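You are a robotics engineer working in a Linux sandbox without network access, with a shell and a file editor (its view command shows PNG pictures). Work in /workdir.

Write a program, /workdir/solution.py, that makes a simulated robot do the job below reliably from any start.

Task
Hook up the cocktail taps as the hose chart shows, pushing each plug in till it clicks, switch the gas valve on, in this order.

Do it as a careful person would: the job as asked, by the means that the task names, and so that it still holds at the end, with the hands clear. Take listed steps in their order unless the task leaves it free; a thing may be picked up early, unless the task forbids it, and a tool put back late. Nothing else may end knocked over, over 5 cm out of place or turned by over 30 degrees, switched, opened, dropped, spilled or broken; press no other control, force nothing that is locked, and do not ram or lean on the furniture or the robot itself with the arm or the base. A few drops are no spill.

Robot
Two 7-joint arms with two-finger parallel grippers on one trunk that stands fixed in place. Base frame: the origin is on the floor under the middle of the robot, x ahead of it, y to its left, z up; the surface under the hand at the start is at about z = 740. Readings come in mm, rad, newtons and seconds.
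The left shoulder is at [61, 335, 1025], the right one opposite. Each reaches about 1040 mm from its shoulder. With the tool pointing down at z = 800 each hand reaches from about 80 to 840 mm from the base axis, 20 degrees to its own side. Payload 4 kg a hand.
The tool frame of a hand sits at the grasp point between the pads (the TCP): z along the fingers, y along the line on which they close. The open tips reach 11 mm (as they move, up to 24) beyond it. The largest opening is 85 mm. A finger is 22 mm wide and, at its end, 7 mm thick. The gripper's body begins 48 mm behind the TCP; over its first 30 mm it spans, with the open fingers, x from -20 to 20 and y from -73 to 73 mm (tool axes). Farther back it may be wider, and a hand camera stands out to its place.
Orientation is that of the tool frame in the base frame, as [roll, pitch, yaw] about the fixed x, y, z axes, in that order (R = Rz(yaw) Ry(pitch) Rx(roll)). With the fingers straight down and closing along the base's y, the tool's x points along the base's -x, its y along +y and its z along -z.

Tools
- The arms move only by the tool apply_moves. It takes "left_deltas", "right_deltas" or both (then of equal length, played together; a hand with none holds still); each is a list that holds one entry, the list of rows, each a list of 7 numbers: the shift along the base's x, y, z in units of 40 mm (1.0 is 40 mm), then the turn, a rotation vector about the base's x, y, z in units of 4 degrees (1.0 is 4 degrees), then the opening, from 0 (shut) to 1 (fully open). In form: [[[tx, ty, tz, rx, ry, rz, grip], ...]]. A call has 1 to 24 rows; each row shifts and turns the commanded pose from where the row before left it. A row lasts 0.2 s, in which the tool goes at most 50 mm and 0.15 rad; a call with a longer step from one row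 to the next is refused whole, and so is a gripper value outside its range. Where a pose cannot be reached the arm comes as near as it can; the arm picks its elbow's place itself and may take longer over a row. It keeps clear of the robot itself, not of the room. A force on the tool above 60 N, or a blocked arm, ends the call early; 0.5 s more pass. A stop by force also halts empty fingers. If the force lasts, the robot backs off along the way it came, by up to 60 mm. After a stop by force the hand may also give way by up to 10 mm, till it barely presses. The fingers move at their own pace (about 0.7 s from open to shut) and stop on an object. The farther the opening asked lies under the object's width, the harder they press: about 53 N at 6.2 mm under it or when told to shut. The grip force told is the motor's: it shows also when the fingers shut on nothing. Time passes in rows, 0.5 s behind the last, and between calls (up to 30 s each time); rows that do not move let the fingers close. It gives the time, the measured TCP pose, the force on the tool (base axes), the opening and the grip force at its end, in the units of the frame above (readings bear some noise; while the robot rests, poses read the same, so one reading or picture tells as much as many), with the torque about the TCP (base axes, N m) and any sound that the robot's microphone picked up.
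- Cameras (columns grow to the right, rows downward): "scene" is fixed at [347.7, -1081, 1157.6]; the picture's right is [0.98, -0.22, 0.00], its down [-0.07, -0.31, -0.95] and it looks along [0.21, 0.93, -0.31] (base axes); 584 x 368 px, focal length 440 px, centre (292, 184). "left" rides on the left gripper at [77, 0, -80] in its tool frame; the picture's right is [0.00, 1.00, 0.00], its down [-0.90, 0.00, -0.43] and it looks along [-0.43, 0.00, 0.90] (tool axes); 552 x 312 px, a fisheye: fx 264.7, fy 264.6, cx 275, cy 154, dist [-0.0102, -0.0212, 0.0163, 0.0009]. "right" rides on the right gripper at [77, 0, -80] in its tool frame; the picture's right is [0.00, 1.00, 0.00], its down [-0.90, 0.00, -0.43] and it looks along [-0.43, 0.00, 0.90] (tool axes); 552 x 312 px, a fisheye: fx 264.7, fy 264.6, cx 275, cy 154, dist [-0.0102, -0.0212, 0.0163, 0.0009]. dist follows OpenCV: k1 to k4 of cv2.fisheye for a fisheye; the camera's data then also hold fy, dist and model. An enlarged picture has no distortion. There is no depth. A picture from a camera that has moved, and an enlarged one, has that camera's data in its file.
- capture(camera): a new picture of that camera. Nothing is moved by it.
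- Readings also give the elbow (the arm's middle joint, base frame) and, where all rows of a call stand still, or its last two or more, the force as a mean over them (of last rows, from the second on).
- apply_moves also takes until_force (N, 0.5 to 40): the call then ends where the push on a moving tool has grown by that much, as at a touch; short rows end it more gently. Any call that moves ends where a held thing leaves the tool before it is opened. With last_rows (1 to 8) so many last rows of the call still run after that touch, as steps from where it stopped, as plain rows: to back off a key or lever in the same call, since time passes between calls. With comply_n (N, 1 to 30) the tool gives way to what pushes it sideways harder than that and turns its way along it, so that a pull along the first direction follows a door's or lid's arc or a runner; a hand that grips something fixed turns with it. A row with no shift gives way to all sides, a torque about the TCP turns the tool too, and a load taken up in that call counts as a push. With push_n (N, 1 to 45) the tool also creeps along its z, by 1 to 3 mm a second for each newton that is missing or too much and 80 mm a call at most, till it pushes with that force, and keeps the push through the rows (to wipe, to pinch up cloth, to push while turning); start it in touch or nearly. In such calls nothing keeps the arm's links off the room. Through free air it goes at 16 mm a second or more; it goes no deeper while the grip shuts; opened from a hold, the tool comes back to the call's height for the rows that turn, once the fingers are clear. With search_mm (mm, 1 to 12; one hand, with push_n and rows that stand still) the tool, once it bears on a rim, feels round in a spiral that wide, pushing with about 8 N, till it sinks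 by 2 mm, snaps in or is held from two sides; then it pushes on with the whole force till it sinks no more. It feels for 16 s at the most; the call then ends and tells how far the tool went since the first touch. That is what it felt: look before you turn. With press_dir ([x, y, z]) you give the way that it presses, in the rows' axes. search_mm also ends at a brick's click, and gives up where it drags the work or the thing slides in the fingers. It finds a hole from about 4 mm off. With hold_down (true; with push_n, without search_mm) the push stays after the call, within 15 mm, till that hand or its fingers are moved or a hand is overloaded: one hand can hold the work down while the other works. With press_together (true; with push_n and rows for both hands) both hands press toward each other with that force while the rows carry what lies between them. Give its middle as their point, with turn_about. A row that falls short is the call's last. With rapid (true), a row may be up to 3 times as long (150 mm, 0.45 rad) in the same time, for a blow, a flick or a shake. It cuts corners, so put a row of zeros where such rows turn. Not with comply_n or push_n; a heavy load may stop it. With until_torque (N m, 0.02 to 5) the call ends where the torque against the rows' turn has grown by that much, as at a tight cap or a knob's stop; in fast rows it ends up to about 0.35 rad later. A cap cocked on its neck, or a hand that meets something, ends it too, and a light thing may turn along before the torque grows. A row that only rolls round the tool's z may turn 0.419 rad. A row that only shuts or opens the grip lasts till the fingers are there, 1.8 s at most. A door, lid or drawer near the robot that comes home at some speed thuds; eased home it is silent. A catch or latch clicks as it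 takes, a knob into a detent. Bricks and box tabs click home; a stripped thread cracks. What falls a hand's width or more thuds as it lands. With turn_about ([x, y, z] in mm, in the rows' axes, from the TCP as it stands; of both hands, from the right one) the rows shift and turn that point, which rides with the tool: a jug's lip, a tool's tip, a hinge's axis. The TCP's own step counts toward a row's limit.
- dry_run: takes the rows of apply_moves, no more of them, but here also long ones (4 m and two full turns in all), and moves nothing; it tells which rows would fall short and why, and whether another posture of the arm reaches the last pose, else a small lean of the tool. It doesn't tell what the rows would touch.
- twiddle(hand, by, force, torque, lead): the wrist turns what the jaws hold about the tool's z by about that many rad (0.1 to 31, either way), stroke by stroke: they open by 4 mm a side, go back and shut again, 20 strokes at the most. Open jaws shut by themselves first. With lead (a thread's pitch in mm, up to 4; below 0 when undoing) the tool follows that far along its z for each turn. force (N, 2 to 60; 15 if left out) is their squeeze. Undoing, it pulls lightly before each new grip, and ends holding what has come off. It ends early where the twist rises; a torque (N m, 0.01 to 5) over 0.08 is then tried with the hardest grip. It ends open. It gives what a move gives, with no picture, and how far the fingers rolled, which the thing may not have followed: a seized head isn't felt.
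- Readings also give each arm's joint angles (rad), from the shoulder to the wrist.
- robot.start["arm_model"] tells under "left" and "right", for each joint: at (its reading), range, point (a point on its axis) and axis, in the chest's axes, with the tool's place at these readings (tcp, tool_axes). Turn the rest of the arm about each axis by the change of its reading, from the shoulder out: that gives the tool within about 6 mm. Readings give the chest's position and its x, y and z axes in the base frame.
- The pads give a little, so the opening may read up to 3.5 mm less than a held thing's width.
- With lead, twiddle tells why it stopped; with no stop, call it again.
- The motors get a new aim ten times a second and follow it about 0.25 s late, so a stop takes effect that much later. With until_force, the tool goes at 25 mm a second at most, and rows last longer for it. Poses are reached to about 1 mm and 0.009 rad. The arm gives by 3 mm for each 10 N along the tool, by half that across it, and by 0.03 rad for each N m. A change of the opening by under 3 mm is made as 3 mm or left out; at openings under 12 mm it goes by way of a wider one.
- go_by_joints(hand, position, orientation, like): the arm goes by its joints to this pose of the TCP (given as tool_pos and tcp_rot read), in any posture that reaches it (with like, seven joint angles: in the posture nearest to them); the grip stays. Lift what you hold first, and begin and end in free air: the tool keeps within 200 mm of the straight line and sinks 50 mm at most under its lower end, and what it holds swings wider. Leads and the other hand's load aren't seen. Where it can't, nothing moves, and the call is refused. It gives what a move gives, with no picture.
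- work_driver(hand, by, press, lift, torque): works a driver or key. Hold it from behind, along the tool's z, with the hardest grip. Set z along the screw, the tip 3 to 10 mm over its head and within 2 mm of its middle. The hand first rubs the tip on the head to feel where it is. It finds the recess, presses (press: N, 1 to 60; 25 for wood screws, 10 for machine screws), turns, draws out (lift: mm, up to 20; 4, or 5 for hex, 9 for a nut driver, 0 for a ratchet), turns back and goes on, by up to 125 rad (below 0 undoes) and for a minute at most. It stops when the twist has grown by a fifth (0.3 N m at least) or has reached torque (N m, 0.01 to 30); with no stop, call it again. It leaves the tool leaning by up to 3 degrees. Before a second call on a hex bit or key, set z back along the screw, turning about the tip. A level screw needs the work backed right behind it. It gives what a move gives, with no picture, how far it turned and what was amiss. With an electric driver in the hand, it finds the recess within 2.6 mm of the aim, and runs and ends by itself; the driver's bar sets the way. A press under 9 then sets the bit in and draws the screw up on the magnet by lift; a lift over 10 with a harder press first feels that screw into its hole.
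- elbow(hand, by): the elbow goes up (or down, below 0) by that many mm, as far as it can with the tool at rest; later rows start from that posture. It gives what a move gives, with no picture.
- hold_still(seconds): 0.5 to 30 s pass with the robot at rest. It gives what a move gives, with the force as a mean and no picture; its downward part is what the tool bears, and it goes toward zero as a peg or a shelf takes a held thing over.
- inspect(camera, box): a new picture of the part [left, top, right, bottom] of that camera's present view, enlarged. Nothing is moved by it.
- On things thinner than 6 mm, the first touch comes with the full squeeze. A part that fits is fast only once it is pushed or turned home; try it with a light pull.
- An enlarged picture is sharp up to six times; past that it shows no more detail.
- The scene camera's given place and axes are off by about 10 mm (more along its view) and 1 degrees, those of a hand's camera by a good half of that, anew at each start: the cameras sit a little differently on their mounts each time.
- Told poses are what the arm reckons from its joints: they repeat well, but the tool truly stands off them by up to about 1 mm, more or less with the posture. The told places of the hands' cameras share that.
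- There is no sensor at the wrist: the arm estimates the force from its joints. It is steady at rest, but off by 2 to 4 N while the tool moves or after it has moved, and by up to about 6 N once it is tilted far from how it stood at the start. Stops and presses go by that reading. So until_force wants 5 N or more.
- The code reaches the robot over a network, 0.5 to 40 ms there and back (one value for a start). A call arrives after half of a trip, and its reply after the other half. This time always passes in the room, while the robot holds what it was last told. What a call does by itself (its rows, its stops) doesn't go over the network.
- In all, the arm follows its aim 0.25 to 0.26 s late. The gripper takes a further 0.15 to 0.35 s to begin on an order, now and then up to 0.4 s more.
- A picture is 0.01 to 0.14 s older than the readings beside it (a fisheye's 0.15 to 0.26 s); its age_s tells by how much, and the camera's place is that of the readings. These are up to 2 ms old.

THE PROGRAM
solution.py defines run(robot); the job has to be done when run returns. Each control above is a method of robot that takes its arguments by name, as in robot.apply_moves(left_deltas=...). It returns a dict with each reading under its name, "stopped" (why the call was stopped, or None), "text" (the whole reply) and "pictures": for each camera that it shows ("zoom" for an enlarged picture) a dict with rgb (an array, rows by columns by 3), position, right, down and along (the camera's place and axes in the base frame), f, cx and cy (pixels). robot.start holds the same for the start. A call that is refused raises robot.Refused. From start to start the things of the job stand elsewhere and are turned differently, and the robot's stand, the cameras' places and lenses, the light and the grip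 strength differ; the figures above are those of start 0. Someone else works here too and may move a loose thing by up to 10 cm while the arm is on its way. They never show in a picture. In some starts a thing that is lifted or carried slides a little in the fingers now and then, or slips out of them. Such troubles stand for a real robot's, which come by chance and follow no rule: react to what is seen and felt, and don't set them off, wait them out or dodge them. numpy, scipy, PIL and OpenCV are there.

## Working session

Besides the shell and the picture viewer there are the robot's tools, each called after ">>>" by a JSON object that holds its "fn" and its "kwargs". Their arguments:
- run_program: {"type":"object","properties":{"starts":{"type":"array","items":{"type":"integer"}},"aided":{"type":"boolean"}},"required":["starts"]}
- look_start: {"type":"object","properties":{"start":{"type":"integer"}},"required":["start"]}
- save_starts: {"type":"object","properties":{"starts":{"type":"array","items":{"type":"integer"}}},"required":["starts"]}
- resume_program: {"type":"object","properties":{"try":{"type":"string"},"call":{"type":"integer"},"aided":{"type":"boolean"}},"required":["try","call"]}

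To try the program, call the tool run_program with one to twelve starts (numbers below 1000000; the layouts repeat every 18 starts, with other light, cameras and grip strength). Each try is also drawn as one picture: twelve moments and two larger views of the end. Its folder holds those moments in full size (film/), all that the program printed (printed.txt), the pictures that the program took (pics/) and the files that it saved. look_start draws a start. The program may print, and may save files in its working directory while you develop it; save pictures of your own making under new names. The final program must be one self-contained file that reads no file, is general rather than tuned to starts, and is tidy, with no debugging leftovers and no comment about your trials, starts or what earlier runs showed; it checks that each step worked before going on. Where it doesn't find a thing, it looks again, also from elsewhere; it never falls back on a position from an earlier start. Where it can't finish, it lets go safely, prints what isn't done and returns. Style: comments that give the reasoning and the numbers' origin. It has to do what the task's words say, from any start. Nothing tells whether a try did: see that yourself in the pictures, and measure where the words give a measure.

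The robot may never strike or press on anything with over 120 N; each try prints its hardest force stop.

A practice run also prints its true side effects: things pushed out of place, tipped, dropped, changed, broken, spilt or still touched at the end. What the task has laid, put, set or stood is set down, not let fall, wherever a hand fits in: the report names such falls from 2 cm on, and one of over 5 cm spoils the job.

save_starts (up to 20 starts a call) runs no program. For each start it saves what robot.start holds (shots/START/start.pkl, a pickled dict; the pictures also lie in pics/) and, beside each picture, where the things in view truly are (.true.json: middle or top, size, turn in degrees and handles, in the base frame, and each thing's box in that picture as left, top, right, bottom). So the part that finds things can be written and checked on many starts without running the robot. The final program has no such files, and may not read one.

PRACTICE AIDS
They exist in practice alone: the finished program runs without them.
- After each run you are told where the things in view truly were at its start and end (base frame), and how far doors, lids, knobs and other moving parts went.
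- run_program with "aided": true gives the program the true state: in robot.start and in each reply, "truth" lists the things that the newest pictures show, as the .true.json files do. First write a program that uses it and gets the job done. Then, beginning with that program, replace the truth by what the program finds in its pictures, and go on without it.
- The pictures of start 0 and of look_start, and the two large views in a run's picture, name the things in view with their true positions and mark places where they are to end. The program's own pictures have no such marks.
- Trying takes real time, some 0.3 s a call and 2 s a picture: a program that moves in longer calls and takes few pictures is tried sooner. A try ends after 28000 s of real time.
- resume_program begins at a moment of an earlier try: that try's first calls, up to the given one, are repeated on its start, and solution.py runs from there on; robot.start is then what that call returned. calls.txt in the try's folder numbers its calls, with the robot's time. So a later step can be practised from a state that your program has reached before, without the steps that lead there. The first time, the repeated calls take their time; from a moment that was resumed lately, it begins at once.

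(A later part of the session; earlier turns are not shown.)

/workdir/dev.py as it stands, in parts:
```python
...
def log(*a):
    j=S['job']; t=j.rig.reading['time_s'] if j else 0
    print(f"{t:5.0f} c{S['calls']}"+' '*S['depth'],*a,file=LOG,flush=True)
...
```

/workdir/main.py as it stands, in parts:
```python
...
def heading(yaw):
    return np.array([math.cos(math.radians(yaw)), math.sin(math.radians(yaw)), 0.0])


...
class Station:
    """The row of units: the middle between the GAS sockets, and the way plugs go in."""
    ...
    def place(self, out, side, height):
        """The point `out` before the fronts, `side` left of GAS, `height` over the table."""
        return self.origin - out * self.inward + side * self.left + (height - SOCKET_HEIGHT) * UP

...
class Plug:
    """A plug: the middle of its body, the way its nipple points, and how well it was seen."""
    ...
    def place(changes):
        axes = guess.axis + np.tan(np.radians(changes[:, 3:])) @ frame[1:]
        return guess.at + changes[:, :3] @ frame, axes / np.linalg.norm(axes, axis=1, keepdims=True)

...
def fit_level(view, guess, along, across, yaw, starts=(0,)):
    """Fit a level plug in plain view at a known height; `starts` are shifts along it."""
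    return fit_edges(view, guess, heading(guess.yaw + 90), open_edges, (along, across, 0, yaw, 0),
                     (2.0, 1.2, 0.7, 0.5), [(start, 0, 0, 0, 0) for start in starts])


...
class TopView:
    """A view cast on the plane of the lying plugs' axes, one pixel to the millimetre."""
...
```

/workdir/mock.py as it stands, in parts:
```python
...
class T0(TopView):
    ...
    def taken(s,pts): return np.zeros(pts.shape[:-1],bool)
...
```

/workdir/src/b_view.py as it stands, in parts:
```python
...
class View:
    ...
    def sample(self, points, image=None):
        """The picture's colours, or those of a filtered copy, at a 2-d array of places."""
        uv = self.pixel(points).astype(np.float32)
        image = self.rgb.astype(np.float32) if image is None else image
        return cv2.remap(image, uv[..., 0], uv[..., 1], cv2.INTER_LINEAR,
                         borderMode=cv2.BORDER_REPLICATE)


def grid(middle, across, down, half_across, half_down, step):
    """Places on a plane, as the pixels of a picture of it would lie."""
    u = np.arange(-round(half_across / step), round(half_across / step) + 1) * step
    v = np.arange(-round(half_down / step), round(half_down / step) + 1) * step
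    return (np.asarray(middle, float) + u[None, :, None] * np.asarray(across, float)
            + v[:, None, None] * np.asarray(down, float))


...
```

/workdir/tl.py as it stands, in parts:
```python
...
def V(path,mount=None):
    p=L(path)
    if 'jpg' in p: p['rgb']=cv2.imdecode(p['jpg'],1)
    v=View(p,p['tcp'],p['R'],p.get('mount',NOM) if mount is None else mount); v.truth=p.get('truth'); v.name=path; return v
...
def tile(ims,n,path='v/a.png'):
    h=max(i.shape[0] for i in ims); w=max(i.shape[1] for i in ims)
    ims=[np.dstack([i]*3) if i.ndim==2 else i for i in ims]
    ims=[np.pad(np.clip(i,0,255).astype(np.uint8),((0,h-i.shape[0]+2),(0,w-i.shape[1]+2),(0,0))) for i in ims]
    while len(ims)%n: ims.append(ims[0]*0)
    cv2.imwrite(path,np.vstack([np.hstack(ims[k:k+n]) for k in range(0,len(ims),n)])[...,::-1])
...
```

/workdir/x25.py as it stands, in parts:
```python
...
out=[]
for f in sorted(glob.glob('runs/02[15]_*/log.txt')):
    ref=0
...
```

```bash
cd /workdir && cat src/a_head.py src/g_rig.py; cat dev.py | head -120
```

```text
"""Hook up the cocktail taps as the hose chart shows, then open the gas valve.

Plan
  1. Find the row of units by their coloured labels and read the chart.
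  2. Find the ten sockets, and with them and the fingers calibrate both hand cameras.
  3. For each line of the chart: the left hand takes a hose of that colour by one plug,
     lifts it out of the heap and lays it down on top, so that its other plug lies free
     and is known. The right hand takes that one, and both are pushed in till they click.
  4. Look that all plugs sit, and only then turn the valve.

Lengths are in mm, angles in degrees, places in the base frame, unless said otherwise.
"""
import itertools
import math
from dataclasses import dataclass

import cv2
import numpy as np
from scipy.optimize import least_squares, linear_sum_assignment
from scipy.spatial.transform import Rotation

TABLE = 740.0                    # the surface under the hands, from the task's description
UP = np.array([0.0, 0.0, 1.0])

# The equipment's own dimensions, measured in calibrated pictures of it.
PORTS = ("GAS A", "GAS B", "SOUR GAS", "SOUR OUT", "HIGHBALL GAS", "HIGHBALL OUT",
         "CHILLER IN", "CHILLER OUT", "TAPS 1", "TAPS 2")
UNIT_PITCH = 170.0               # from the middle of one unit to the next
PORT_SIDES = [-UNIT_PITCH * k + beside for k in range(5) for beside in (30, -30)]
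SOCKET_HEIGHT = 55.0             # over the table
LABEL_HEIGHT = 95.5              # middle of the 112 x 26 label strip over the table
FRONT = (124.0, 114.0)           # width and height of a unit's front
COUNTER_DEPTH = 320.0            # from the fronts to the counter's near edge
COUNTER_ENDS = (310.0, -990.0)   # its ends, to the left of the middle of GAS
HOLE_RADIUS = 4.2
PLUG_RADIUS = 8.0
BODY_HALF = 16.0                 # half the length of a plug's coloured body
FERRULE = 23.7                   # from the middle of the body back to where the hose begins
TIP = 31.0                       # from the middle of the body to the tip of the steel nipple
HANDLE_PLACE = (-35.5, 0.0, 136.0)     # the valve's T-handle on GAS: out, side, height
HANDLE_HALF = (30.0, 6.0)        # half its length and thickness
HOSE_SPAN = 555.0                # from plug to plug when a hose lies straight


class Failure(Exception):
    """The job cannot go on; the text says why."""


def unit(v):
    return np.asarray(v, float) / np.linalg.norm(v)


def heading(yaw):
    return np.array([math.cos(math.radians(yaw)), math.sin(math.radians(yaw)), 0.0])


def distance(a, b):
    return np.linalg.norm(a - b, axis=-1)


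def wrap(angle):
    return (angle + 180.0) % 360.0 - 180.0


# ---------------------------------------------------------------------------- the arms

HANDS = ("left", "right")
SIDE = {"left": 1, "right": -1}
OTHER = {"left": "right", "right": "left"}
FULL_GAP = 85.0
HAND_LENGTH = 309.0                      # from the wrist to the grasp point, by the arm model
REACH = (280.0, 705.0)                   # of the wrist from the shoulder, by the elbow's range
ROW_UNITS = np.array([40.0] * 3 + [4.0] * 3)     # of a row's shift and turn
DOWN = np.diag([-1.0, 1.0, -1.0])        # fingers down, the camera on the robot's side


@dataclass
class Pose:
    """A tool pose. The camera looks toward `yaw`; `tilt` leans the hand back from there
    and `roll` leans it to the right, which is a turn about a held plug's own axis."""
    at: np.ndarray
    yaw: float = 0.0
    tilt: float = 0.0
    roll: float = 0.0

    @property
    def angles(self):
        return np.array([self.yaw, self.tilt, self.roll])

    @property
    def axes(self):
        turn = Rotation.from_euler("ZXY", [self.yaw, self.roll, -self.tilt], degrees=True)
        return turn.as_matrix() @ DOWN

    def shifted(self, by):
        return Pose(self.at + by, *self.angles)

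    def toward(self, goal, share):
        return Pose(self.at + share * (goal.at - self.at),
                    *(self.angles + share * (goal.angles - self.angles)))

    @classmethod
    def placing(cls, tool_point, at, yaw, tilt, roll=0.0):
        """The pose that brings a point given in the tool's frame to `at`."""
        pose = cls(np.asarray(at, float), yaw, tilt, roll)
        return pose.shifted(-pose.axes @ tool_point)


def leaning(lean, yaw):
    """The tilt and roll that lean a hand toward the robot when it is turned by `yaw`."""
    return lean * math.cos(math.radians(yaw)), -lean * math.sin(math.radians(yaw))


class Rig:
    """The robot's two arms and their cameras, moved by absolute poses."""

    def __init__(self, robot):
        self.robot = robot
        self.reading = robot.start
        self.opening = {hand: min(FULL_GAP, self.gap(hand)) for hand in HANDS}
        self.yaw = {hand: 0.0 for hand in HANDS}     # tells a yaw of 190 from one of -170
        self.clicks = 0                              # how often a latch has been heard
        self.mount, self.lens, self.shoulder = {}, {}, {}
        chest = np.array(self.reading["chest axes"]).T
        for hand in HANDS:
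            picture, axes = robot.start["pictures"][hand], self.axes(hand)
            camera_axes = np.array([picture[k] for k in ("right", "down", "along")]).T
            self.lens[hand] = picture
            self.shoulder[hand] = (self.reading["chest position"]
                                   + chest @ robot.start["arm_model"][hand]["point"][1])
            self.mount[hand] = (axes.T @ (picture["position"] - self.at(hand)),
                                Rotation.from_matrix(axes.T @ camera_axes).as_matrix())

    def at(self, hand):
        return np.array(self.reading[hand + "_tool_pos"], float)

    def axes(self, hand):
        return Rotation.from_euler("xyz", self.reading[hand + "_tcp_rot"]).as_matrix()

    def gap(self, hand):
        return self.reading[hand + "_finger_gap"]

    def force(self, hand):
        return np.array(self.reading[hand + "_ft_force"], float)

    def pose(self, hand):
        turn = Rotation.from_matrix(self.axes(hand) @ DOWN)
        yaw, roll, pitch = turn.as_euler("ZXY", degrees=True)
        return Pose(self.at(hand), self.yaw[hand] + wrap(yaw - self.yaw[hand]), -pitch, roll)

    # -- moving

    def rows(self, paths, step, rest):
        """Rows that take the hands through their poses in step with each other, by at
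        most `step` mm and 7.5 degrees a row, and then let them rest."""
        tracks = {hand: [self.pose(hand)] for hand in paths}
        for k in range(max(len(path) for path in paths.values())):
            legs = {hand: (tracks[hand][-1], path[min(k, len(path) - 1)])
                    for hand, path in paths.items()}
            count = max(math.ceil(max(distance(a.at, b.at) / step, distance(a.angles, b.angles) / 7.5))
                        for a, b in legs.values()) or 1
            for hand, (a, b) in legs.items():
                tracks[hand] += [a.toward(b, n / count) for n in range(1, count + 1)]
        rows = {hand: [] for hand in paths}
        for hand, track in tracks.items():
            at, track = track[0].at, track + track[-1:] * rest
            for before, after in zip(track, track[1:]):
                shift = self.within_reach(hand, after).at - at
                shift *= 49 / max(np.linalg.norm(shift), 49)     # the rest goes into later rows
                spin = Rotation.from_matrix(after.axes @ before.axes.T).as_rotvec(degrees=True)
                rows[hand].append(np.r_[shift, spin])
                at = at + shift
        return rows

    def play(self, rows, **options):
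        """Play rows for one hand or both. Gives why they were stopped, or None."""
        for first in range(0, max(len(r) for r in rows.values()), 24):
            deltas = {hand + "_deltas": [[[*map(float, row / ROW_UNITS), self.opening[hand] / FULL_GAP]
                                          for row in r[first:first + 24]]]
                      for hand, r in rows.items()}
            self.reading = self.robot.apply_moves(**deltas, **options)
            self.clicks += "snap" in self.reading["text"]
            for hand in rows:
                self.yaw[hand] = self.pose(hand).yaw
            if self.reading["stopped"]:
                break
        return self.reading["stopped"]

    def move(self, paths, step=44.0, rest=0, **options):
        """Move each hand of `paths` along its poses, then stand still for `rest` rows.

        Tells whether they got there. A picture is up to 0.26 s old, so an exact one
        needs some rows of rest first.
        """
        stopped = self.play(self.rows(paths, step, rest), **options)
        return not stopped and all(self.arrived(hand, path[-1]) for hand, path in paths.items())

    def arrived(self, hand, pose):
        return (distance(self.at(hand), self.within_reach(hand, pose).at) < 10
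                and np.abs(self.pose(hand).angles - pose.angles).max() < 4)

    def shift(self, hand, by, **options):
        return self.move({hand: [self.pose(hand).shifted(by)]}, **options)

    def grip(self, hand, opening):
        self.opening[hand] = opening
        self.play({hand: [np.zeros(6)]})

    def press(self, hand, way):
        """Push harder step by step, till a latch clicks or the wrist gives way; then ease off.

        Under load the arm bends askew, which would jam a plug. So each step also takes
        back the hand's turn, and yields to the sideways force by 0.2 mm a newton.
        """
        start, axes, idle, clicks = self.at(hand), self.axes(hand), self.force(hand), self.clicks
        asked = np.zeros(6)
        for _ in range(16):
            load = self.force(hand) - idle
            turn = Rotation.from_matrix(axes @ self.axes(hand).T).as_rotvec(degrees=True)
            if self.clicks > clicks or load @ way < -46 or np.linalg.norm(turn) > 1.6:
                break
            row = np.r_[3.5 * way + 0.2 * (load - (load @ way) * way), turn]
            asked += row
            if self.play({hand: [row]}):
                return                           # the stop has eased it off
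        asked[:3] -= self.at(hand) - start
        self.play({hand: [-asked / 3] * 3})

    # -- reach and posture

    def arm(self, hand, pose):
        """The line from the shoulder to the wrist."""
        return pose.at - HAND_LENGTH * pose.axes[:, 2] - self.shoulder[hand]

    def stretch(self, hand, pose):
        return np.linalg.norm(self.arm(hand, pose))

    def reaches(self, hand, pose, margin=0.0):
        return REACH[0] + margin < self.stretch(hand, pose) < REACH[1] - margin

    def within_reach(self, hand, pose):
        """The pose, pushed away from the shoulder or drawn level toward it if need be."""
        arm = self.arm(hand, pose)
        if np.linalg.norm(arm) < REACH[0]:
            return pose.shifted(REACH[0] * unit(arm) - arm)
        level = arm * [1, 1, 0]
        excess = np.linalg.norm(level) - math.sqrt(max(REACH[1] ** 2 - arm[2] ** 2, 0))
        return pose.shifted(-excess * unit(level)) if excess > 0 else pose

    def well_poised(self, hand):
        """Whether the arm is still in the working posture, away from its joints' ends."""
        joints = self.reading[hand + "_joint angles"]
        return joints[1] > 0 and -2.3 < joints[2] < 0.3 and joints[4] < 0 and joints[5] < 0

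    def tool_for(self, hand, joints):
        """The tool's place and axes at these joint angles, by the robot's own arm model."""
        model = self.robot.start["arm_model"][hand]
        turn, shift = np.eye(3), np.zeros(3)
        for axis, point, change in zip(model["axis"], model["point"], joints - np.array(model["at"])):
            joint = Rotation.from_rotvec(unit(axis) * change).as_matrix()
            shift = shift + turn @ (point - joint @ point)
            turn = turn @ joint
        chest = np.array(self.reading["chest axes"]).T
        return (self.reading["chest position"] + chest @ (turn @ model["tcp"] + shift),
                chest @ turn @ np.array(model["tool_axes"]).T)

    def turn_wrist_over(self, hand):
        """Take up the working posture: elbow out and joint 6 bent the negative way.

        Joint 7 is then near the middle of its range with the camera facing the units,
        so that the hand can take plugs that point left or right and turn them the short
        way, without a twist in the hose. The wrist goes over high up and out to the
        side, clear of the gas bottle and the taps. Both arms read the same angles.
        """
        now = np.array(self.reading[hand + "_joint angles"])
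        work = np.array([-0.9, 0.35, -1.0, 1.6, -2.8, -1.35, -0.4])
        out = np.array([-0.6, 0.2, -0.4, 1.6, 0.1, 1.35, np.clip(now[6], -2.5, 2.5)])
        legs = [work] if now[5] < 0 and now[4] < 0 else [out, (out + work) / 2, work]
        for joints in legs:                      # if one is refused, the next may still find a way
            self.go_by_joints(hand, *self.tool_for(hand, joints), joints)
        self.yaw[hand] = 0.0
        return self.well_poised(hand)

    def go_by_joints(self, hand, at, axes, like):
        """Go to a pose in the posture nearest to these joint angles; tells whether it was allowed."""
        try:
            self.reading = self.robot.go_by_joints(
                hand=hand, position=at.tolist(), like=list(map(float, like)),
                orientation=Rotation.from_matrix(axes).as_euler("xyz").tolist())
        except self.robot.Refused:
            return False
        return True

    def swing_aloft(self, pose):
        """Take the left hand to a high pose. The upper arm stands nearly upright there,
        and rows would leave it to chance which way it tips afterwards. So the posture
        is named: the elbow points 60 degrees to the left of the wrist. If no way there
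        is found, the elbow is first let down a little from its dead centre."""
        arm = self.arm("left", pose)
        like = [-math.atan2(arm[1], arm[0]) - 1.05, 0.3, -1.45, 1.1, -2.6, -1.7, -0.73 - math.radians(pose.yaw)]
        for _ in range(3):
            if self.go_by_joints("left", pose.at, pose.axes, like):
                break
            self.reading = self.robot.elbow(hand="left", by=-15)
        self.move({"left": [pose]}, step=15, rest=8)         # meanwhile the hose stops swinging

    def brace(self, hand, way):
        """Put the elbow where joints 5 and 6 best share a push. Each gives way at about
        9 N m, so that one alone bears only 28 N at the hand's length."""
        def lever():
            joints = np.array(self.reading[hand + "_joint angles"])
            tcp, *nudged = (self.tool_for(hand, joints + nudge)[0] for nudge in (0, *0.01 * np.eye(7)[4:6]))
            return np.abs((np.array(nudged) - tcp) @ way).max(), self.reading[hand + "_elbow"][2]

        tried = [lever()]
        for by in (50, -100, -60):
            self.reading = self.robot.elbow(hand=hand, by=by)
            tried.append(lever())
        if tried[-1] != min(tried):
            self.reading = self.robot.elbow(hand=hand, by=float(min(tried)[1] - tried[-1][1]))

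    # -- looking

    def _view(self, hand, picture):
        return View(picture, self.at(hand), self.axes(hand), self.mount[hand], hand)

    def start_views(self):
        return [self._view(hand, self.lens[hand]) for hand in HANDS]

    def capture(self, hand):
        return self._view(hand, self.robot.capture(camera=hand)["pictures"][hand])

    def zoom(self, hand, points):
        """An enlarged picture that takes in these places, as far as the camera sees them."""
        whole = self._view(hand, self.lens[hand])
        height, width = whole.rgb.shape[:2]
        uv = whole.pixel(np.reshape(points, (-1, 3)))
        low = np.clip(np.floor(uv.min(0)), [60, 0], [width - 100, height - 40])
        high = np.clip(np.ceil(uv.max(0)), low + 40, [width - 60, height])
        reply = self.robot.inspect(camera=hand, box=[int(v) for v in (*low, *high)])
        return self._view(hand, reply["pictures"]["zoom"])


import re, pickle, time, sys, numpy as np, cv2, traceback
import main
from main import *
def true_plugs(T):
    out=[]; hoses=[t for t in T if 'hose' in t['name']]
    for t in T:
        if 'plug' not in t['name']: continue
        c=np.array(t['centre']); best=(1e9,None,None)
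        for k,h in enumerate(hoses):
            if h['name'][0]!=t['name'][0]: continue
            for e in h['corners'][:2]:
                d=abs(np.linalg.norm(c-e)-25.5)
                if d<best[0]: best=(d,np.array(e),tuple(h['centre']))
        if best[0]>3: yaw=None
        else:
            d=c-best[1]; yaw=np.degrees(np.arctan2(d[1],d[0]))
            e=(t['yaw']+90-yaw+90)%180-90
            if abs(e)<4: yaw+=e
        out.append(dict(colour=t['name'].split()[0],c=c,yaw=yaw,hose=best[2]))
    return out
S={'n':0,'calls':0,'job':None,'depth':0}
LOG=None
def log(*a):
    j=S['job']; t=j.rig.reading['time_s'] if j else 0
    print(f"{t:5.0f} c{S['calls']}"+' '*S['depth'],*a,file=LOG,flush=True)
def fmt(x):
    st=S['job'].station if S['job'] else None
    if isinstance(x,Plug):
        if x.at is None: return f"<{x.colour[0]} ?>"
        o,s=st.out(x.at),st.side(x.at); return f"<{x.colour[0]} {o:.0f},{s:.0f} y{x.yaw:.0f} s{x.score:.2f}>"
    if isinstance(x,Grip): return f"[{x.hand} a{x.along} o{x.opening} {'firm' if x.firm else 'tow'} r{x.pose.roll:.0f} c{x.cost:.0f}]"
    if isinstance(x,TopView): return 'top'
    if isinstance(x,np.ndarray):
        if x.shape==(3,) and st is not None and x[2]>500: return '(%.1f,%.1f,%.1f)'%(st.out(x),st.side(x),x[2]-740)
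        return str(x.round(1))
    if isinstance(x,(list,tuple)): return '('+' '.join(fmt(y) for y in x)+')'
    if callable(x): return ''
    if isinstance(x,float): return f'{x:.1f}'
    return str(x)
def hook(robot,save=True):
    """Log what the program does and save every view it takes."""
    global LOG; LOG=open('log.txt','w')
    for name in ('capture','inspect','apply_moves','go_by_joints','hold_still','elbow','dry_run'):
        def wrapf(f,name):
            def g(**k):
                S['calls']+=1
                try: r=f(**k)
                except robot.Refused as e: log('REFUSED',name,str(e)[:150]); raise
                if 'truth' in r: S['truth']=r['truth']
                extra=[l for l in r['text'].split('\n') if l and not l.startswith(('left_','right_','chest','time_s','stops so far')) and not l.startswith(('left joints allow','right joints allow')) and name not in('capture','inspect')]
                extra=[re.sub(r'; the commanded pose.*|\(the readings are.*?\)','',l).replace('the force on the tool changed by as much as was asked','TOUCH').replace('stopped in row ','r')[:170] for l in extra]
                if extra: log('!',*extra,*[f"{h} F{r[h+'_ft_force']} g{r[h+'_finger_gap']}" for h in HANDS if h+'_deltas' in k])
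                if any('reach' in l or 'block' in l or 'short' in l for l in extra): log('  joints',*[np.round(r[h+'_joint angles'],1) for h in HANDS],*[fmt(np.array(r[h+'_tool_pos'])) for h in HANDS])
                return r
            return g
        setattr(robot,name,wrapf(getattr(robot,name),name))
    for name in ('capture','zoom'):
        def wrapv(f):
            def g(self,hand,*a,**k):
                v=f(self,hand,*a,**k); S['n']+=1
                fr=sys._getframe(1); tag=fr.f_code.co_name
                if tag=='look_down':
                    while tag in('look_down','<listcomp>'): fr=fr.f_back; tag=fr.f_code.co_name
                p=dict(v.picture); p.update(tcp=v.tcp,R=v.tool_axes,mount=self.mount[hand],truth=S.get('truth'),hand=hand,gap=self.gap(hand),time=self.reading['time_s'],station=(S['job'].station.origin,S['job'].station.yaw) if S['job'].station else None)
                ok,buf=cv2.imencode('.jpg',p.pop('rgb'),[1,97]); p['jpg']=buf
                if save: pickle.dump(p,open(f"v{S['n']:03d}_{tag.replace('_','')}_{hand}.pkl",'wb'))
                return v
            return g
        setattr(Rig,name,wrapv(getattr(Rig,name)))
    def trace(cls,name,before=True,after=None):
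        f=getattr(cls,name,None)
        if f is None: return
        def g(self,*a,**k):
            if isinstance(self,Job): S['job']=self
            if before: log(name,*map(fmt,a)); S['depth']+=1
            try: r=f(self,*a,**k)
            finally:
                if before: S['depth']-=1
            if after: log(name,'->',after(self,a,r))
            return r
        setattr(cls,name,g)
    res=lambda s,a,r: fmt(r)
    trace(Job,'find_units',False,lambda s,a,r:s.station); trace(Job,'read_links',False,lambda s,a,r:s.links)
    trace(Job,'calibrate',False,lambda s,a,r:f"{s.station.origin.round(1)} {s.station.yaw:.2f} {[s.rig.mount[h][0].round(1) for h in HANDS]}")
    trace(Job,'survey',False,lambda s,a,r:f"v{S['n']} "+' '.join(map(fmt,s.bench.loose)))
    trace(Job,'choose',False,res); trace(Job,'poise'); trace(Job,'rake'); trace(Job,'hook_up'); trace(Job,'finish')
    trace(Job,'clear_way',False,res)
    trace(Job,'look_closely',False,lambda s,a,r:f"v{S['n']} {fmt(r)} {fmt(a[1])}")
    trace(Job,'descend',False,lambda s,a,r:f"{r:.1f} {fmt(s.rig.at(a[0]))}")
    trace(Job,'close_on',False,lambda s,a,r:f"{fmt(a[0])} {r} gap {s.rig.gap(a[0].hand)}")
    trace(Job,'put_down',False,lambda s,a,r:fmt(a[0].plug))
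    def J(s,h): return ''.join(str(np.round(s.rig.reading[h+'_joint angles'],1).tolist()).split())
    trace(Job,'hang',False,lambda s,a,r:f"{r} {fmt(s.held_plug(a[0]).at)} g{s.rig.gap('left')} {J(s,'left')}")
    trace(Job,'lay_down',False,lambda s,a,r:f"v{S['n']} {fmt(r)} {fmt(s.held_plug(a[0]).at)} {J(s,'left')}")
    trace(Job,'watch_tail',False,lambda s,a,r:f"v{S['n']} {fmt(r[0])}")
    trace(Job,'one_hose',False,res)
    trace(Job,'bring',False,lambda s,a,r:f"{a[0].hand} {fmt(a[1:])} {r} "+' '.join(f"{h[0]}F{s.rig.force(h)}" for h in HANDS))
    trace(Job,'insert',False,lambda s,a,r:f"{a[1]} {r}")
    trace(Job,'sight_held',False,lambda s,a,r:f"v{S['n']} mid {a[0].middle.round(1)} tilt {np.degrees(np.arctan2(a[0].axis[2],-a[0].axis[0])):.1f} gap {s.rig.gap(a[0].hand)} sock {(r-a[1]).round(1)}")
    trace(Job,'push_home',False,lambda s,a,r:f"{r} {fmt(s.held_plug(s.held[a[0]]).at)}")
    for n in ('look_at_port','look_at_valve','turn_valve','check'): trace(Job,n,False,lambda s,a,r:f"v{S['n']} {fmt(a)} {fmt(r)}")
    JJ=lambda s,h:''.join(str(np.round(s.reading[h+'_joint angles'],1).tolist()).split())
    trace(Rig,'swing_aloft',False,lambda s,a,r:f"{fmt(s.at('left'))} y{a[0].yaw:.0f} r{a[0].roll:.0f} {JJ(s,'left')}")
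    trace(Rig,'brace',False,lambda s,a,r:f"{JJ(s,a[0])} {s.reading[a[0]+'_elbow']}")
    pl=Rig.play
    def play(self,rows,**k):
        r=pl(self,rows,**k)
        if sys._getframe(1).f_code.co_name=='press': S.setdefault('F',[]).append(round(-self.force(next(iter(rows)))[0]))
        return r
    Rig.play=play
    trace(Rig,'press',False,lambda s,a,r:f"{a[0][0]} {S.pop('F',None)}")
    mv=Rig.move
    def move(self,paths,*a,**k):
        r=mv(self,paths,*a,**k); fr=sys._getframe(1).f_code.co_name
        if not r and not self.reading['stopped']: log('SHORT',fr,*[f"{h} {fmt(self.at(h))} want {fmt(p[-1].at)} {np.round(self.reading[h+'_joint angles'],1).tolist()}" for h,p in paths.items()])
        return r
    Rig.move=move
    sh=Rig.shift
    def shift(self,hand,by,**k):
        r=sh(self,hand,by,**k); j=S['job']
```

```bash
cd /workdir && ls runs | tail -20; ls runs/026_start90005 | head -80; cat sh.py; cat tl.py; cat lgs.sh; ./lgs.sh 026_start90005 400 470 | cut -c1-200
```

```text
022_start2
022_start7
023_start14
024_start14
025_start20
025_start24
025_start31
025_start32
026_start107
026_start120
026_start1800
026_start18010
026_start26
026_start369
026_start37
026_start47
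026_start540015
026_start5403
026_start58
026_start90005
calls.txt
film
film.png
log.txt
pics
printed.txt
solution.py
state.pkl
v001_readlinks_right.pkl
v002_readlinks_right.pkl
v003_calibrate_left.pkl
v004_calibrate_right.pkl
v005_calibrate_left.pkl
v006_calibrate_right.pkl
v007_calibrate_left.pkl
v008_calibrate_right.pkl
v009_calibrate_left.pkl
v010_calibrate_right.pkl
v011_survey_left.pkl
v012_survey_left.pkl
v013_survey_right.pkl
v014_survey_right.pkl
v015_lookclosely_left.pkl
v016_laydown_right.pkl
v017_watchtail_right.pkl
v018_lookclosely_right.pkl
v019_sightheld_right.pkl
v020_sightheld_left.pkl
v021_survey_left.pkl
v022_survey_left.pkl
v023_survey_right.pkl
v024_survey_right.pkl
v025_seek_right.pkl
v026_lookclosely_left.pkl
v027_laydown_right.pkl
v028_watchtail_right.pkl
v029_seek_right.pkl
v030_lookclosely_right.pkl
v031_sightheld_right.pkl
v032_sightheld_left.pkl
v033_survey_left.pkl
v034_survey_left.pkl
v035_survey_right.pkl
v036_survey_right.pkl
v037_lookclosely_left.pkl
v038_survey_left.pkl
v039_survey_left.pkl
v040_survey_right.pkl
v041_survey_right.pkl
v042_lookclosely_left.pkl
v043_survey_left.pkl
v044_survey_left.pkl
v045_survey_right.pkl
v046_survey_right.pkl
v047_lookclosely_left.pkl
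v048_laydown_right.pkl
v049_watchtail_right.pkl
v050_lookclosely_right.pkl
v051_sightheld_right.pkl
v052_sightheld_left.pkl
v053_survey_left.pkl
v054_survey_left.pkl
v055_survey_right.pkl
v056_survey_right.pkl
v057_seek_right.pkl
v058_lookclosely_left.pkl
v059_laydown_right.pkl
v060_watchtail_right.pkl
v061_lookclosely_right.pkl
v062_sightheld_right.pkl
v063_sightheld_left.pkl
v064_survey_left.pkl
v065_survey_left.pkl
v066_survey_right.pkl
v067_survey_right.pkl
v068_survey_left.pkl
v069_survey_left.pkl
v070_survey_right.pkl
v071_survey_right.pkl
v072_survey_left.pkl
from tl import *
import sys,re
ims=[]
for spec in sys.argv[1:]:
    run,n=spec.split(':'); f=glob.glob(f'runs/{run}/v{int(n):03d}_*')[0]; v=V(f); im=v.rgb
    if 'sightheld' in f:
        P=[p for p in true_plugs(v.truth) if distance(p['c'],v.tcp)<40]
        for p in P:
            c=(p['c']-v.tcp)@v.tool_axes
            e=min((np.array(e) for t in v.truth if 'hose' in t['name'] for e in t['corners'][:2]),key=lambda e:distance(e,p['c']))
            a=unit(p['c']-e); print(spec,'true mid',((p['c']-2.5*a-v.tcp)@v.tool_axes).round(1),'pitch %.1f'%np.degrees(np.arcsin(a[2])),'tip',(p['c']+28.5*a).round(1))
    ims.append(cv2.resize(im,None,fx=390/im.shape[1],fy=390/im.shape[1],interpolation=cv2.INTER_AREA))
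tile(ims,3)
import pickle, json, glob, time
from main import *
from dev import true_plugs
np.set_printoptions(suppress=True,linewidth=170)
def L(p): return pickle.load(open(p,'rb'))
def R_of(e): return Rotation.from_euler('xyz',e).as_matrix()
NOM=(np.array([77.,0,-80]),np.array([[0,1,0],[-0.9028,0,-0.43],[-0.43,0,0.9028]]).T)
def V(path,mount=None):
    p=L(path)
    if 'jpg' in p: p['rgb']=cv2.imdecode(p['jpg'],1)
    v=View(p,p['tcp'],p['R'],p.get('mount',NOM) if mount is None else mount); v.truth=p.get('truth'); v.name=path; return v
def startviews(i):
    s=L(f'shots/{i}/start.pkl')
    return [View(s['pictures'][h],np.array(s[h+'_tool_pos']),R_of(s[h+'_tcp_rot']),NOM) for h in('left','right')]
def starttruth(i):
    th={}
    for c in ['scene','left','right']:
        for t in json.load(open(f'shots/{i}/pics/000_{c}.true.json'))['things']: th[(t['name'],tuple(t['centre']))]=t
    return list(th.values())
def truestation(T):
    v=[t for t in T if t['name']=='gas valve'][0]['pivot']; return Station(np.array([v[0]-35.5,v[1],795.]),0.)
def tile(ims,n,path='v/a.png'):
    h=max(i.shape[0] for i in ims); w=max(i.shape[1] for i in ims)
    ims=[np.dstack([i]*3) if i.ndim==2 else i for i in ims]
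    ims=[np.pad(np.clip(i,0,255).astype(np.uint8),((0,h-i.shape[0]+2),(0,w-i.shape[1]+2),(0,0))) for i in ims]
    while len(ims)%n: ims.append(ims[0]*0)
    cv2.imwrite(path,np.vstack([np.hstack(ims[k:k+n]) for k in range(0,len(ims),n)])[...,::-1])
def calibrated(run):
    import os
    c=f'{run}/cal.pkl'
    if os.path.exists(c): return L(c)
    T=L(f'{run}/truth0.pkl'); ts=truestation(T)
    vs=[(f.split('_')[-1][:-4],V(f)) for f in sorted(glob.glob(f'{run}/v*calib*'))]
    told={h:v.picture['mount'] for h,v in vs}; m={}
    st,m0,_=calibrate(vs,ts,told)
    for h in told:
        S=[(v,*s) for hh,v in vs if hh==h for s in sight_sockets(v.remounted(m0[h]),st,5)]
        def un(p): return (told[h][0]+p[:3],Rotation.from_rotvec(p[3:],degrees=True).as_matrix()@told[h][1])
        def res(p): return np.r_[np.ravel([np.cross(ts.socket(k)-v.remounted(un(p)).position,v.remounted(un(p)).ray(px)) for v,k,px in S])/.7,p/([6]*3+[.6]*3)]
        m[h]=un(least_squares(res,np.zeros(6),loss='cauchy').x)
    pickle.dump((T,ts,m),open(c,'wb')); return T,ts,m
def hand_of(f): return f.split('_')[-1][:-4]
def overlay(v,p,crop=None):
    im=v.rgb.copy(); line=p.at-v.position
    rows=np.array([e[0] for e in open_edges(line@p.axis/np.linalg.norm(np.cross(line,p.axis)))],float); side=unit(np.cross(p.axis,line))
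    r=rows.reshape(-1,5)
    for u in v.pixel(p.at+r[:,:3]@np.array([p.axis,side,np.cross(p.axis,side)])): cv2.circle(im,tuple(np.rint(u).astype(int)),1,(0,255,0),-1)
    return im
#!/bin/bash
# short log: ./lgs.sh run t0 t1
python3 lg.py "$@" | grep -v "^[0-9]* hook_up" | sed -E 's/[0-9]+ sw y[-0-9]+ r[-0-9]+ \[[^]]*\] \| //g; s/[0-9]+ H \| //g; s/(lay_down v[0-9]+) \(([0-9]+)\.[0-9],(-?[0-9]+)\.[0-9],[78]\.[0-9]\) \([^)]*\) \[[^]]*\]/\1 \2,\3/g'
405 poise L
421 survey v46 <r 169,91> <r 71,-444 y-91> <r 85,98 y76> <r 128,-454 y-83> <w 304,-507 y-136> <w 93,-28 y84> | 437 cl [L firm r0 c26] T 14.9 | 465 poise R
```

```bash
cd /workdir && grep -H -B2 "close_on" runs/02[56]_*/log.txt | grep -E "look_closely|close_on" | sed -E 's/runs\///; s/\/log.txt//' | paste - - | awk '{print}' | grep -E "c(1[0-9]|[2-9][0-9]|1[0-9][0-9])\]" | sed -E 's/ +/ /g' | cut -c1-220 | head -60
```

```text
025_start20- 154 c64 look_closely -> v23 top <w 222,-110 y-87 s0.71>	025_start20: 161 c68 close_on -> [right a30 o18 tow r0 c43] True gap 7.9
025_start20- 406 c197 look_closely -> v46 top <r 99,-130 y93 s0.78>	025_start20: 413 c201 close_on -> [right a-30 o20 tow r0 c34] True gap 9.2
025_start20- 654 c310 look_closely -> v70 top <r 177,-91 y-85 s0.80>	025_start20: 661 c314 close_on -> [right a-6 o23 firm r0 c21] True gap 16.0
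025_start31- 406 c189 look_closely -> v46 top <w 110,-190 y89 s0.77>	025_start31: 414 c193 close_on -> [left a30 o18 tow r0 c30] True gap 8.0
025_start31- 490 c218 look_closely -> v50 top <w 239,-204 y-92 s0.73>	025_start31: 497 c222 close_on -> [right a30 o18 tow r0 c30] True gap 7.6
025_start32- 129 c51 look_closely -> v18 top <w 265,-29 y-103 s0.74>	025_start32: 136 c55 close_on -> [right a2 o23 firm r0 c10] True gap 15.9
025_start32- 234 c85 look_closely -> v22 top <w 274,-35 y-104 s0.70>	025_start32: 241 c89 close_on -> [right a2 o23 firm r0 c10] True gap 15.9
025_start32- 341 c119 look_closely -> v26 top <w 279,-25 y-105 s0.71>	025_start32: 348 c123 close_on -> [right a30 o18 tow r0 c30] True gap 8.1
025_start32: 471 c169 close_on -> [right a-2.0 o28.0 firm r0 c14] True gap 15.9	025_start32- 533 c211 look_closely -> v44 top <w 86,198 y68 s0.72>
025_start32: 688 c274 close_on -> [right a-6 o23 tow r0 c33] True gap 14.9	025_start32- 699 c281 look_closely -> v56 top <w 126,-224 y65 s0.71>
026_start120: 72 c34 close_on -> [left a-6 o23 firm r-10 c19] True gap 15.4	026_start120- 104 c46 look_closely -> v21 top <w 284,-175 y104 s0.73>
026_start120: 380 c185 close_on -> [left a-2.0 o23 tow r0 c21] True gap 16.0	026_start120- 391 c191 look_closely -> v45 top <w 190,-14 y99 s0.73>
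026_start1800: 261 c119 close_on -> [right a-2.0 o28.0 firm r0 c2] True gap 15.5	026_start1800: 335 c170 close_on -> [left a-2.0 o28.0 firm r0 c27] True gap 15.2
026_start18010- 363 c175 look_closely -> v40 top <w 120,-25 y102 s0.74>	026_start18010: 370 c179 close_on -> [left a-2.0 o28.0 tow r0 c52] True gap 15.8
026_start26- 152 c64 look_closely -> v22 top <w 217,-92 y91 s0.73>	026_start26: 159 c68 close_on -> [left a-2.0 o28.0 tow r0 c35] True gap 15.2
026_start26- 425 c201 look_closely -> v45 top <r 43,-2 y87 s0.79>	026_start26: 432 c205 close_on -> [left a-2.0 o28.0 tow r-16 c31] True gap 14.8
026_start26- 458 c222 look_closely -> v56 top <w 151,-67 y91 s0.73>	026_start26: 465 c226 close_on -> [left a30 o18 tow r0 c29] True gap 8.1
026_start369- 120 c51 look_closely -> v20 top <w 227,-277 y-91 s0.71>	026_start369: 128 c55 close_on -> [right a-2.0 o28.0 firm r0 c14] True gap 14.8
026_start369- 232 c142 look_closely -> v32 top <w 80,-657 y138 s0.67>	026_start369: 238 c146 close_on -> [right a30 o18 tow r-5 c31] True gap 8.0
026_start37: 418 c197 close_on -> [left a30 o18 tow r0 c30] True gap 8.0	026_start37- 428 c203 look_closely -> v43 top <w 228,-118 y95 s0.73>
026_start47: 373 c174 close_on -> [left a-2.0 o28.0 firm r0 c47] True gap 15.8	026_start47- 432 c191 look_closely -> v43 top <w 137,-205 y-97 s0.77>
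026_start540015: 139 c53 close_on -> [right a-2.0 o28.0 tow r0 c27] True gap 14.9	026_start540015- 148 c59 look_closely -> v19 top <w 85,-181 y-87 s0.74>
026_start540015: 155 c63 close_on -> [right a30 o18 tow r0 c42] True gap 8.1	026_start540015: 264 c104 close_on -> [left a-2.0 o28.0 tow r0 c39] True gap 14.9
026_start540015- 339 c129 look_closely -> v30 top <w 123,-256 y-91 s0.73>	026_start540015: 346 c133 close_on -> [right a-2.0 o23 tow r0 c13] True gap 14.9
026_start540015: 362 c143 close_on -> [right a-2.0 o28.0 tow r0 c48] True gap 14.9	026_start540015- 373 c149 look_closely -> v32 top <w 222,-237 y-94 s0.73>
026_start540015: 380 c153 close_on -> [right a-30 o20 tow r0 c34] True gap 9.3	026_start540015- 443 c173 look_closely -> v35 top <w 158,-206 y-99 s0.73>
026_start540015: 450 c177 close_on -> [right a-2.0 o23 tow r0 c26] True gap 14.9	026_start540015- 460 c183 look_closely -> v36 top <w 112,-202 y-86 s0.63>
026_start540015: 672 c300 close_on -> [left a-2.0 o28.0 tow r-16 c31] True gap 15.2	026_start540015- 700 c313 look_closely -> v61 top <w 90,214 y67 s0.73>
026_start5403: 361 c183 close_on -> [left a-2.0 o28.0 firm r0 c27] True gap 14.9	026_start5403- 389 c195 look_closely -> v59 top <w 122,-38 y94 s0.76>
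026_start5403: 396 c199 close_on -> [left a-30 o20 tow r0 c42] True gap 9.3	026_start5403- 407 c205 look_closely -> v60 top <w 182,-29 y94 s0.75>
026_start58: 196 c95 close_on -> [left a-6 o23 firm r0 c28] True gap 16.0	026_start58- 250 c110 look_closely -> v29 top <w 246,-106 y-91 s0.71>
026_start58: 365 c177 close_on -> [left a30 o18 tow r-16 c41] True gap 8.0	026_start58- 376 c183 look_closely -> v43 top <w 89,75 y91 s0.75>
026_start58: 509 c248 close_on -> [left a-30 o20 tow r0 c42] True gap 9.2	026_start58- 520 c254 look_closely -> v55 top <r 241,166 y90 s0.80>
026_start90005: 437 c196 close_on -> [left a-2.0 o28.0 firm r0 c26] True gap 14.9	026_start90005- 496 c213 look_closely -> v50 top <w 94,-96 y-89 s0.71>
```

```bash
cd /workdir && cat > x28.py <<'EOF'
from tl import *
import re,sys,os
def cases(pat):
    out=[]
    for lf in sorted(glob.glob(pat+'/log.txt')):
        run=os.path.dirname(lf); last=None
        for l in open(lf):
            m=re.search(r'look_closely -> v(\d+) top <(\w) (-?\d+),(-?\d+) y(-?\d+)',l)
            if m: last=m
            m=re.search(r'^ *(\d+) .*close_on -> \[(\w+) a(\S+) o(\S+) (\w+) r(\S+) c(\d+)\] (\w+) gap (\S+)',l)
            if m and last: out.append((run,last.groups(),m.groups())); last=None
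    return out
def load(run,lc):
    f=glob.glob(f'{run}/v{int(lc[0]):03d}_*')[0]; v=V(f); o,y=v.picture['station']; st=Station(o,y)
    p=Plug({'r':'red','w':'white'}[lc[1]],st.place(int(lc[2]),int(lc[3]),8),heading(int(lc[4])))
    p=fit_level(v,p,4,3,8); return v,st,p
if __name__=='__main__':
    C=cases('runs/02[3-6]_*'); D=[]
    for run,lc,co in C:
        v,st,p=load(run,lc); top=TopView(v,p.at,55,55,st)
        P=grid(p.at,p.axis,heading(p.yaw+90),50,30,0.5) 
        rgb=v.sample(P); m=top.taken(P)
        D.append(dict(run=run,lc=lc,co=co,rgb=rgb,m=m,p=p))
    pickle.dump(D,open('/tmp/crowd.pkl','wb')); print(len(D),D[0]['rgb'].shape)
EOF
./py x28.py; cat src/b_view.py | sed -n 1,92p
```

```text
208 (121, 201, 3)
# ---------------------------------------------------------------------------- pictures

class View:
    """A hand camera's picture, with the tool's pose and the camera's mount on the tool.

    The camera's place is worked out from the tool's, so that a better mount can be
    put in later and so that what is seen is told in the same terms as the moves.
    """

    def __init__(self, picture, tcp, tool_axes, mount, hand=None):
        self.picture, self.hand = picture, hand
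        self.rgb = np.ascontiguousarray(picture["rgb"])
        self.tcp, self.tool_axes = tcp, tool_axes
        self.position = tcp + tool_axes @ mount[0]
        self.axes = tool_axes @ mount[1]            # columns: right, down, along
        self.focal = np.array([picture["f"], picture.get("fy", picture["f"])])
        self.centre = np.array([picture["cx"], picture["cy"]])
        self.dist = picture["dist"] if picture.get("model") == "fisheye" else None

    def remounted(self, mount):
        return View(self.picture, self.tcp, self.tool_axes, mount, self.hand)

    def _bend(self, angle):
        return 1 + angle ** 2 * np.polyval(self.dist[::-1], angle ** 2)

    def pixel(self, points):
        q = (np.asarray(points, float) - self.position) @ self.axes
        if self.dist is None:
            scale = 1 / np.maximum(q[..., 2], 1e-3)
        else:
            radius = np.hypot(q[..., 0], q[..., 1]) + 1e-9
            angle = np.minimum(np.arctan2(radius, q[..., 2]), 1.5)
            scale = angle * self._bend(angle) / radius
        return self.centre + self.focal * q[..., :2] * scale[..., None]

    def ray(self, pixels):
        q = (np.asarray(pixels, float) - self.centre) / self.focal
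        radius = np.hypot(q[..., 0], q[..., 1]) + 1e-9
        angle = np.arctan(radius) if self.dist is None else radius
        if self.dist is not None:
            for _ in range(6):
                angle = radius / self._bend(angle)
        across = q * (np.sin(angle) / radius)[..., None]
        return np.concatenate([across, np.cos(angle)[..., None]], -1) @ self.axes.T

    def shows(self, points, margin=2):
        uv = self.pixel(points)
        height, width = self.rgb.shape[:2]
        inside = ((uv >= margin) & (uv <= [width - 1 - margin, height - 1 - margin])).all(-1)
        if self.dist is not None:                   # the fisheye's corners are black
            inside &= np.linalg.norm(uv - self.centre, axis=-1) < 272 - margin
        return inside

    def sample(self, points, image=None):
        """The picture's colours, or those of a filtered copy, at a 2-d array of places."""
        uv = self.pixel(points).astype(np.float32)
        image = self.rgb.astype(np.float32) if image is None else image
        return cv2.remap(image, uv[..., 0], uv[..., 1], cv2.INTER_LINEAR,
                         borderMode=cv2.BORDER_REPLICATE)


def grid(middle, across, down, half_across, half_down, step):
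    """Places on a plane, as the pixels of a picture of it would lie."""
    u = np.arange(-round(half_across / step), round(half_across / step) + 1) * step
    v = np.arange(-round(half_down / step), round(half_down / step) + 1) * step
    return (np.asarray(middle, float) + u[None, :, None] * np.asarray(across, float)
            + v[:, None, None] * np.asarray(down, float))


def log_colour(rgb):
    """In logarithms, light and colour cast are offsets; the 12 tames the grain in the dark."""
    return np.log(np.asarray(rgb, np.float32) + 12)


def chroma(logs):
    return np.stack([logs[..., 0] - logs[..., 1], logs[..., 2] - logs[..., 1]], -1)


def disc(diameter):
    size = max(1, int(round(diameter))) | 1
    return cv2.getStructuringElement(cv2.MORPH_ELLIPSE, (size, size))


# Which way each label's colour lies from grey, as (log red/green, log blue/green).
LABEL_HUES = np.array([unit(h) for h in ((1.0, 0.0), (0.2, -1.0), (-0.9, -0.4), (-0.8, 0.6))])


def hue_strength(tint, hue):
    """How far a tint goes toward a hue, less what it strays from it."""
    return tint @ hue - np.abs(tint @ [-hue[1], hue[0]])
```

```bash
cd /workdir && cat > x29.py <<'EOF'
from tl import *
import sys
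D=pickle.load(open('/tmp/crowd.pkl','rb'))
A=np.arange(-100,101)*.5; B=np.arange(-60,61)*.5
rows=[]
for k,d in enumerate(D):
    t,h,a,o,kind,r,c,ok,gap=d['co']; a=float(a); o=float(o)
    rad=8 if abs(a)<16 else (3.5 if a>0 else 4.5)
    ia=np.abs(A-a)<=11
    inner=[d['m'][np.ix_((B*s>=rad+3.5)&(B*s<=o/2+1),ia)].mean() for s in(1,-1)]
    under=[d['m'][np.ix_((B*s>=o/2)&(B*s<=o/2+7),ia)].mean() for s in(1,-1)]
    rows.append((max(inner+under),k,inner,under))
rows.sort(reverse=True); ims=[]
n0=int(sys.argv[1]); 
for sc,k,inner,under in rows[n0:n0+20]:
    d=D[k]; t,h,a,o,kind,r,c,ok,gap=d['co']; a=float(a); o=float(o)
    im=d['rgb'].copy(); im=255*(im/max(np.percentile(im,99),1)).clip(0,1)**.8
    im=cv2.resize(im.astype(np.uint8),None,fx=1.5,fy=1.5); m=cv2.resize(d['m'].astype(np.uint8),im.shape[1::-1],interpolation=0)
    cv2.drawContours(im,cv2.findContours(m,cv2.RETR_LIST,cv2.CHAIN_APPROX_NONE)[0],-1,(0,255,0),1)
    for s in(1,-1): cv2.rectangle(im,(int((a-11+50)*3),int((s*o/2+30)*3)),(int((a+11+50)*3),int((s*(o/2+7)+30)*3)),(0,128,255),1)
    cv2.putText(im,f"{d['run'][5:].replace('_start','/')}@{t} {kind} c{c} g{gap}",(2,12),0,.42,(255,255,0),1)
    cv2.putText(im,f"in {max(inner):.2f} un {max(under):.2f}",(2,175),0,.42,(255,255,0),1)
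    ims.append(im)
tile(ims,4); print([round(r[0],2) for r in rows[:70]])
EOF
./py x29.py 0
```

```text
[np.float64(0.94), np.float64(0.94), np.float64(0.9), np.float64(0.77), np.float64(0.76), np.float64(0.59), np.float64(0.54), np.float64(0.5), np.float64(0.48), np.float64(0.23), np.float64(0.14), np.float64(0.13), np.float64(0.12), np.float64(0.1), np.float64(0.05), np.float64(0.04), np.float64(0.03), np.float64(0.01), np.float64(0.01), np.float64(0.0), np.float64(0.0), np.float64(0.0), np.float64(0.0), np.float64(0.0), np.float64(0.0), np.float64(0.0), np.float64(0.0), np.float64(0.0), np.float64(0.0), np.float64(0.0), np.float64(0.0), np.float64(0.0), np.float64(0.0), np.float64(0.0), np.float64(0.0), np.float64(0.0), np.float64(0.0), np.float64(0.0), np.float64(0.0), np.float64(0.0), np.float64(0.0), np.float64(0.0), np.float64(0.0), np.float64(0.0), np.float64(0.0), np.float64(0.0), np.float64(0.0), np.float64(0.0), np.float64(0.0), np.float64(0.0), np.float64(0.0), np.float64(0.0), np.float64(0.0), np.float64(0.0), np.float64(0.0), np.float64(0.0), np.float64(0.0), np.float64(0.0), np.float64(0.0), np.float64(0.0), np.float64(0.0), np.float64(0.0), np.float64(0.0), np.float64(0.0), np.float64(0.0), np.float64(0.0), np.float64(0.0), np.float64(0.0), np.float64(0.0), np.float64(0.0)]
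```

View /workdir/v/a.png

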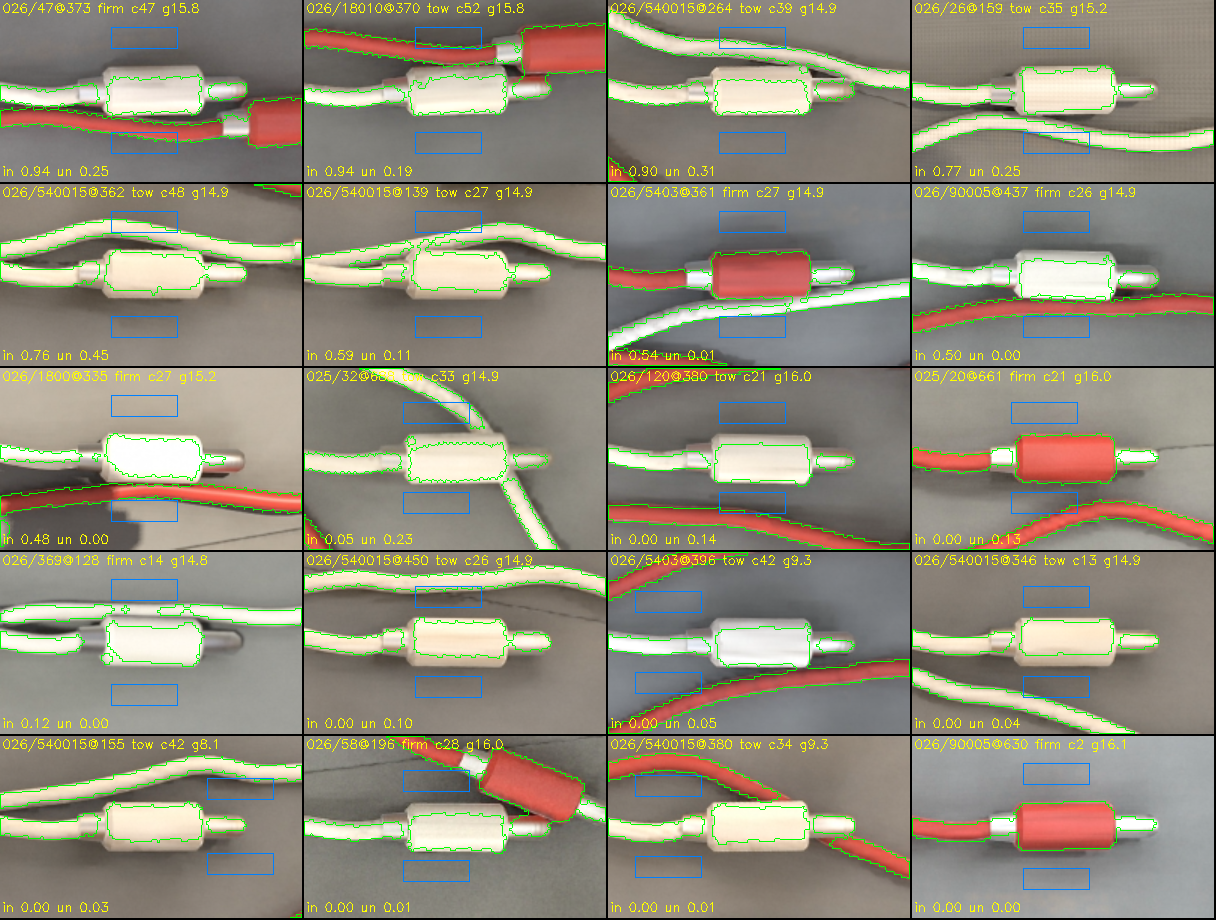

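```bash
cd /workdir && cat > x30.py <<'EOF'
from tl import *
D=pickle.load(open('/tmp/crowd.pkl','rb'))
A=np.arange(-100,101)*.5; B=np.arange(-60,61)*.5
for off in (1.5,2,2.5,3,3.5):
    out=[]
    for k,d in enumerate(D):
        t,h,a,o,kind,r,c,ok,gap=d['co']; a=float(a); o=float(o)
        rad=8 if abs(a)<16 else (3.5 if a>0 else 4.5)
        ia=[int((a+x+50)*2) for x in np.linspace(-11,11,6)]
        n=sum(d['m'][int((s*(rad+off)+30)*2),ia].sum() for s in(1,-1))
        if n: out.append(f"{d['run'][14:]}@{t}:a{a:.0f}:{n}")
    print(off,len(out),' '.join(out))
EOF
./py x30.py
```

```text
1.5 8 1800@335:a-2:6 18010@370:a-2:3 26@159:a-2:1 369@128:a-2:2 47@373:a-2:2 540015@139:a-2:1 540015@264:a-2:1 90005@437:a-2:6
2 9 1800@335:a-2:6 18010@370:a-2:6 26@159:a-2:2 369@128:a-2:3 47@373:a-2:4 540015@139:a-2:1 540015@264:a-2:1 5403@361:a-2:1 90005@437:a-2:6
2.5 11 32@688:a-6:1 1800@335:a-2:6 18010@370:a-2:6 26@159:a-2:2 369@128:a-2:3 47@373:a-2:4 540015@139:a-2:1 540015@264:a-2:1 540015@362:a-2:1 5403@361:a-2:5 90005@437:a-2:6
3 10 1800@335:a-2:6 18010@370:a-2:6 26@159:a-2:3 369@128:a-2:4 47@373:a-2:6 540015@139:a-2:3 540015@264:a-2:3 540015@362:a-2:1 5403@361:a-2:6 90005@437:a-2:6
3.5 11 32@688:a-6:1 1800@335:a-2:6 18010@370:a-2:6 26@159:a-2:3 369@128:a-2:4 47@373:a-2:6 540015@139:a-2:4 540015@264:a-2:4 540015@362:a-2:2 5403@361:a-2:6 90005@437:a-2:6
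```

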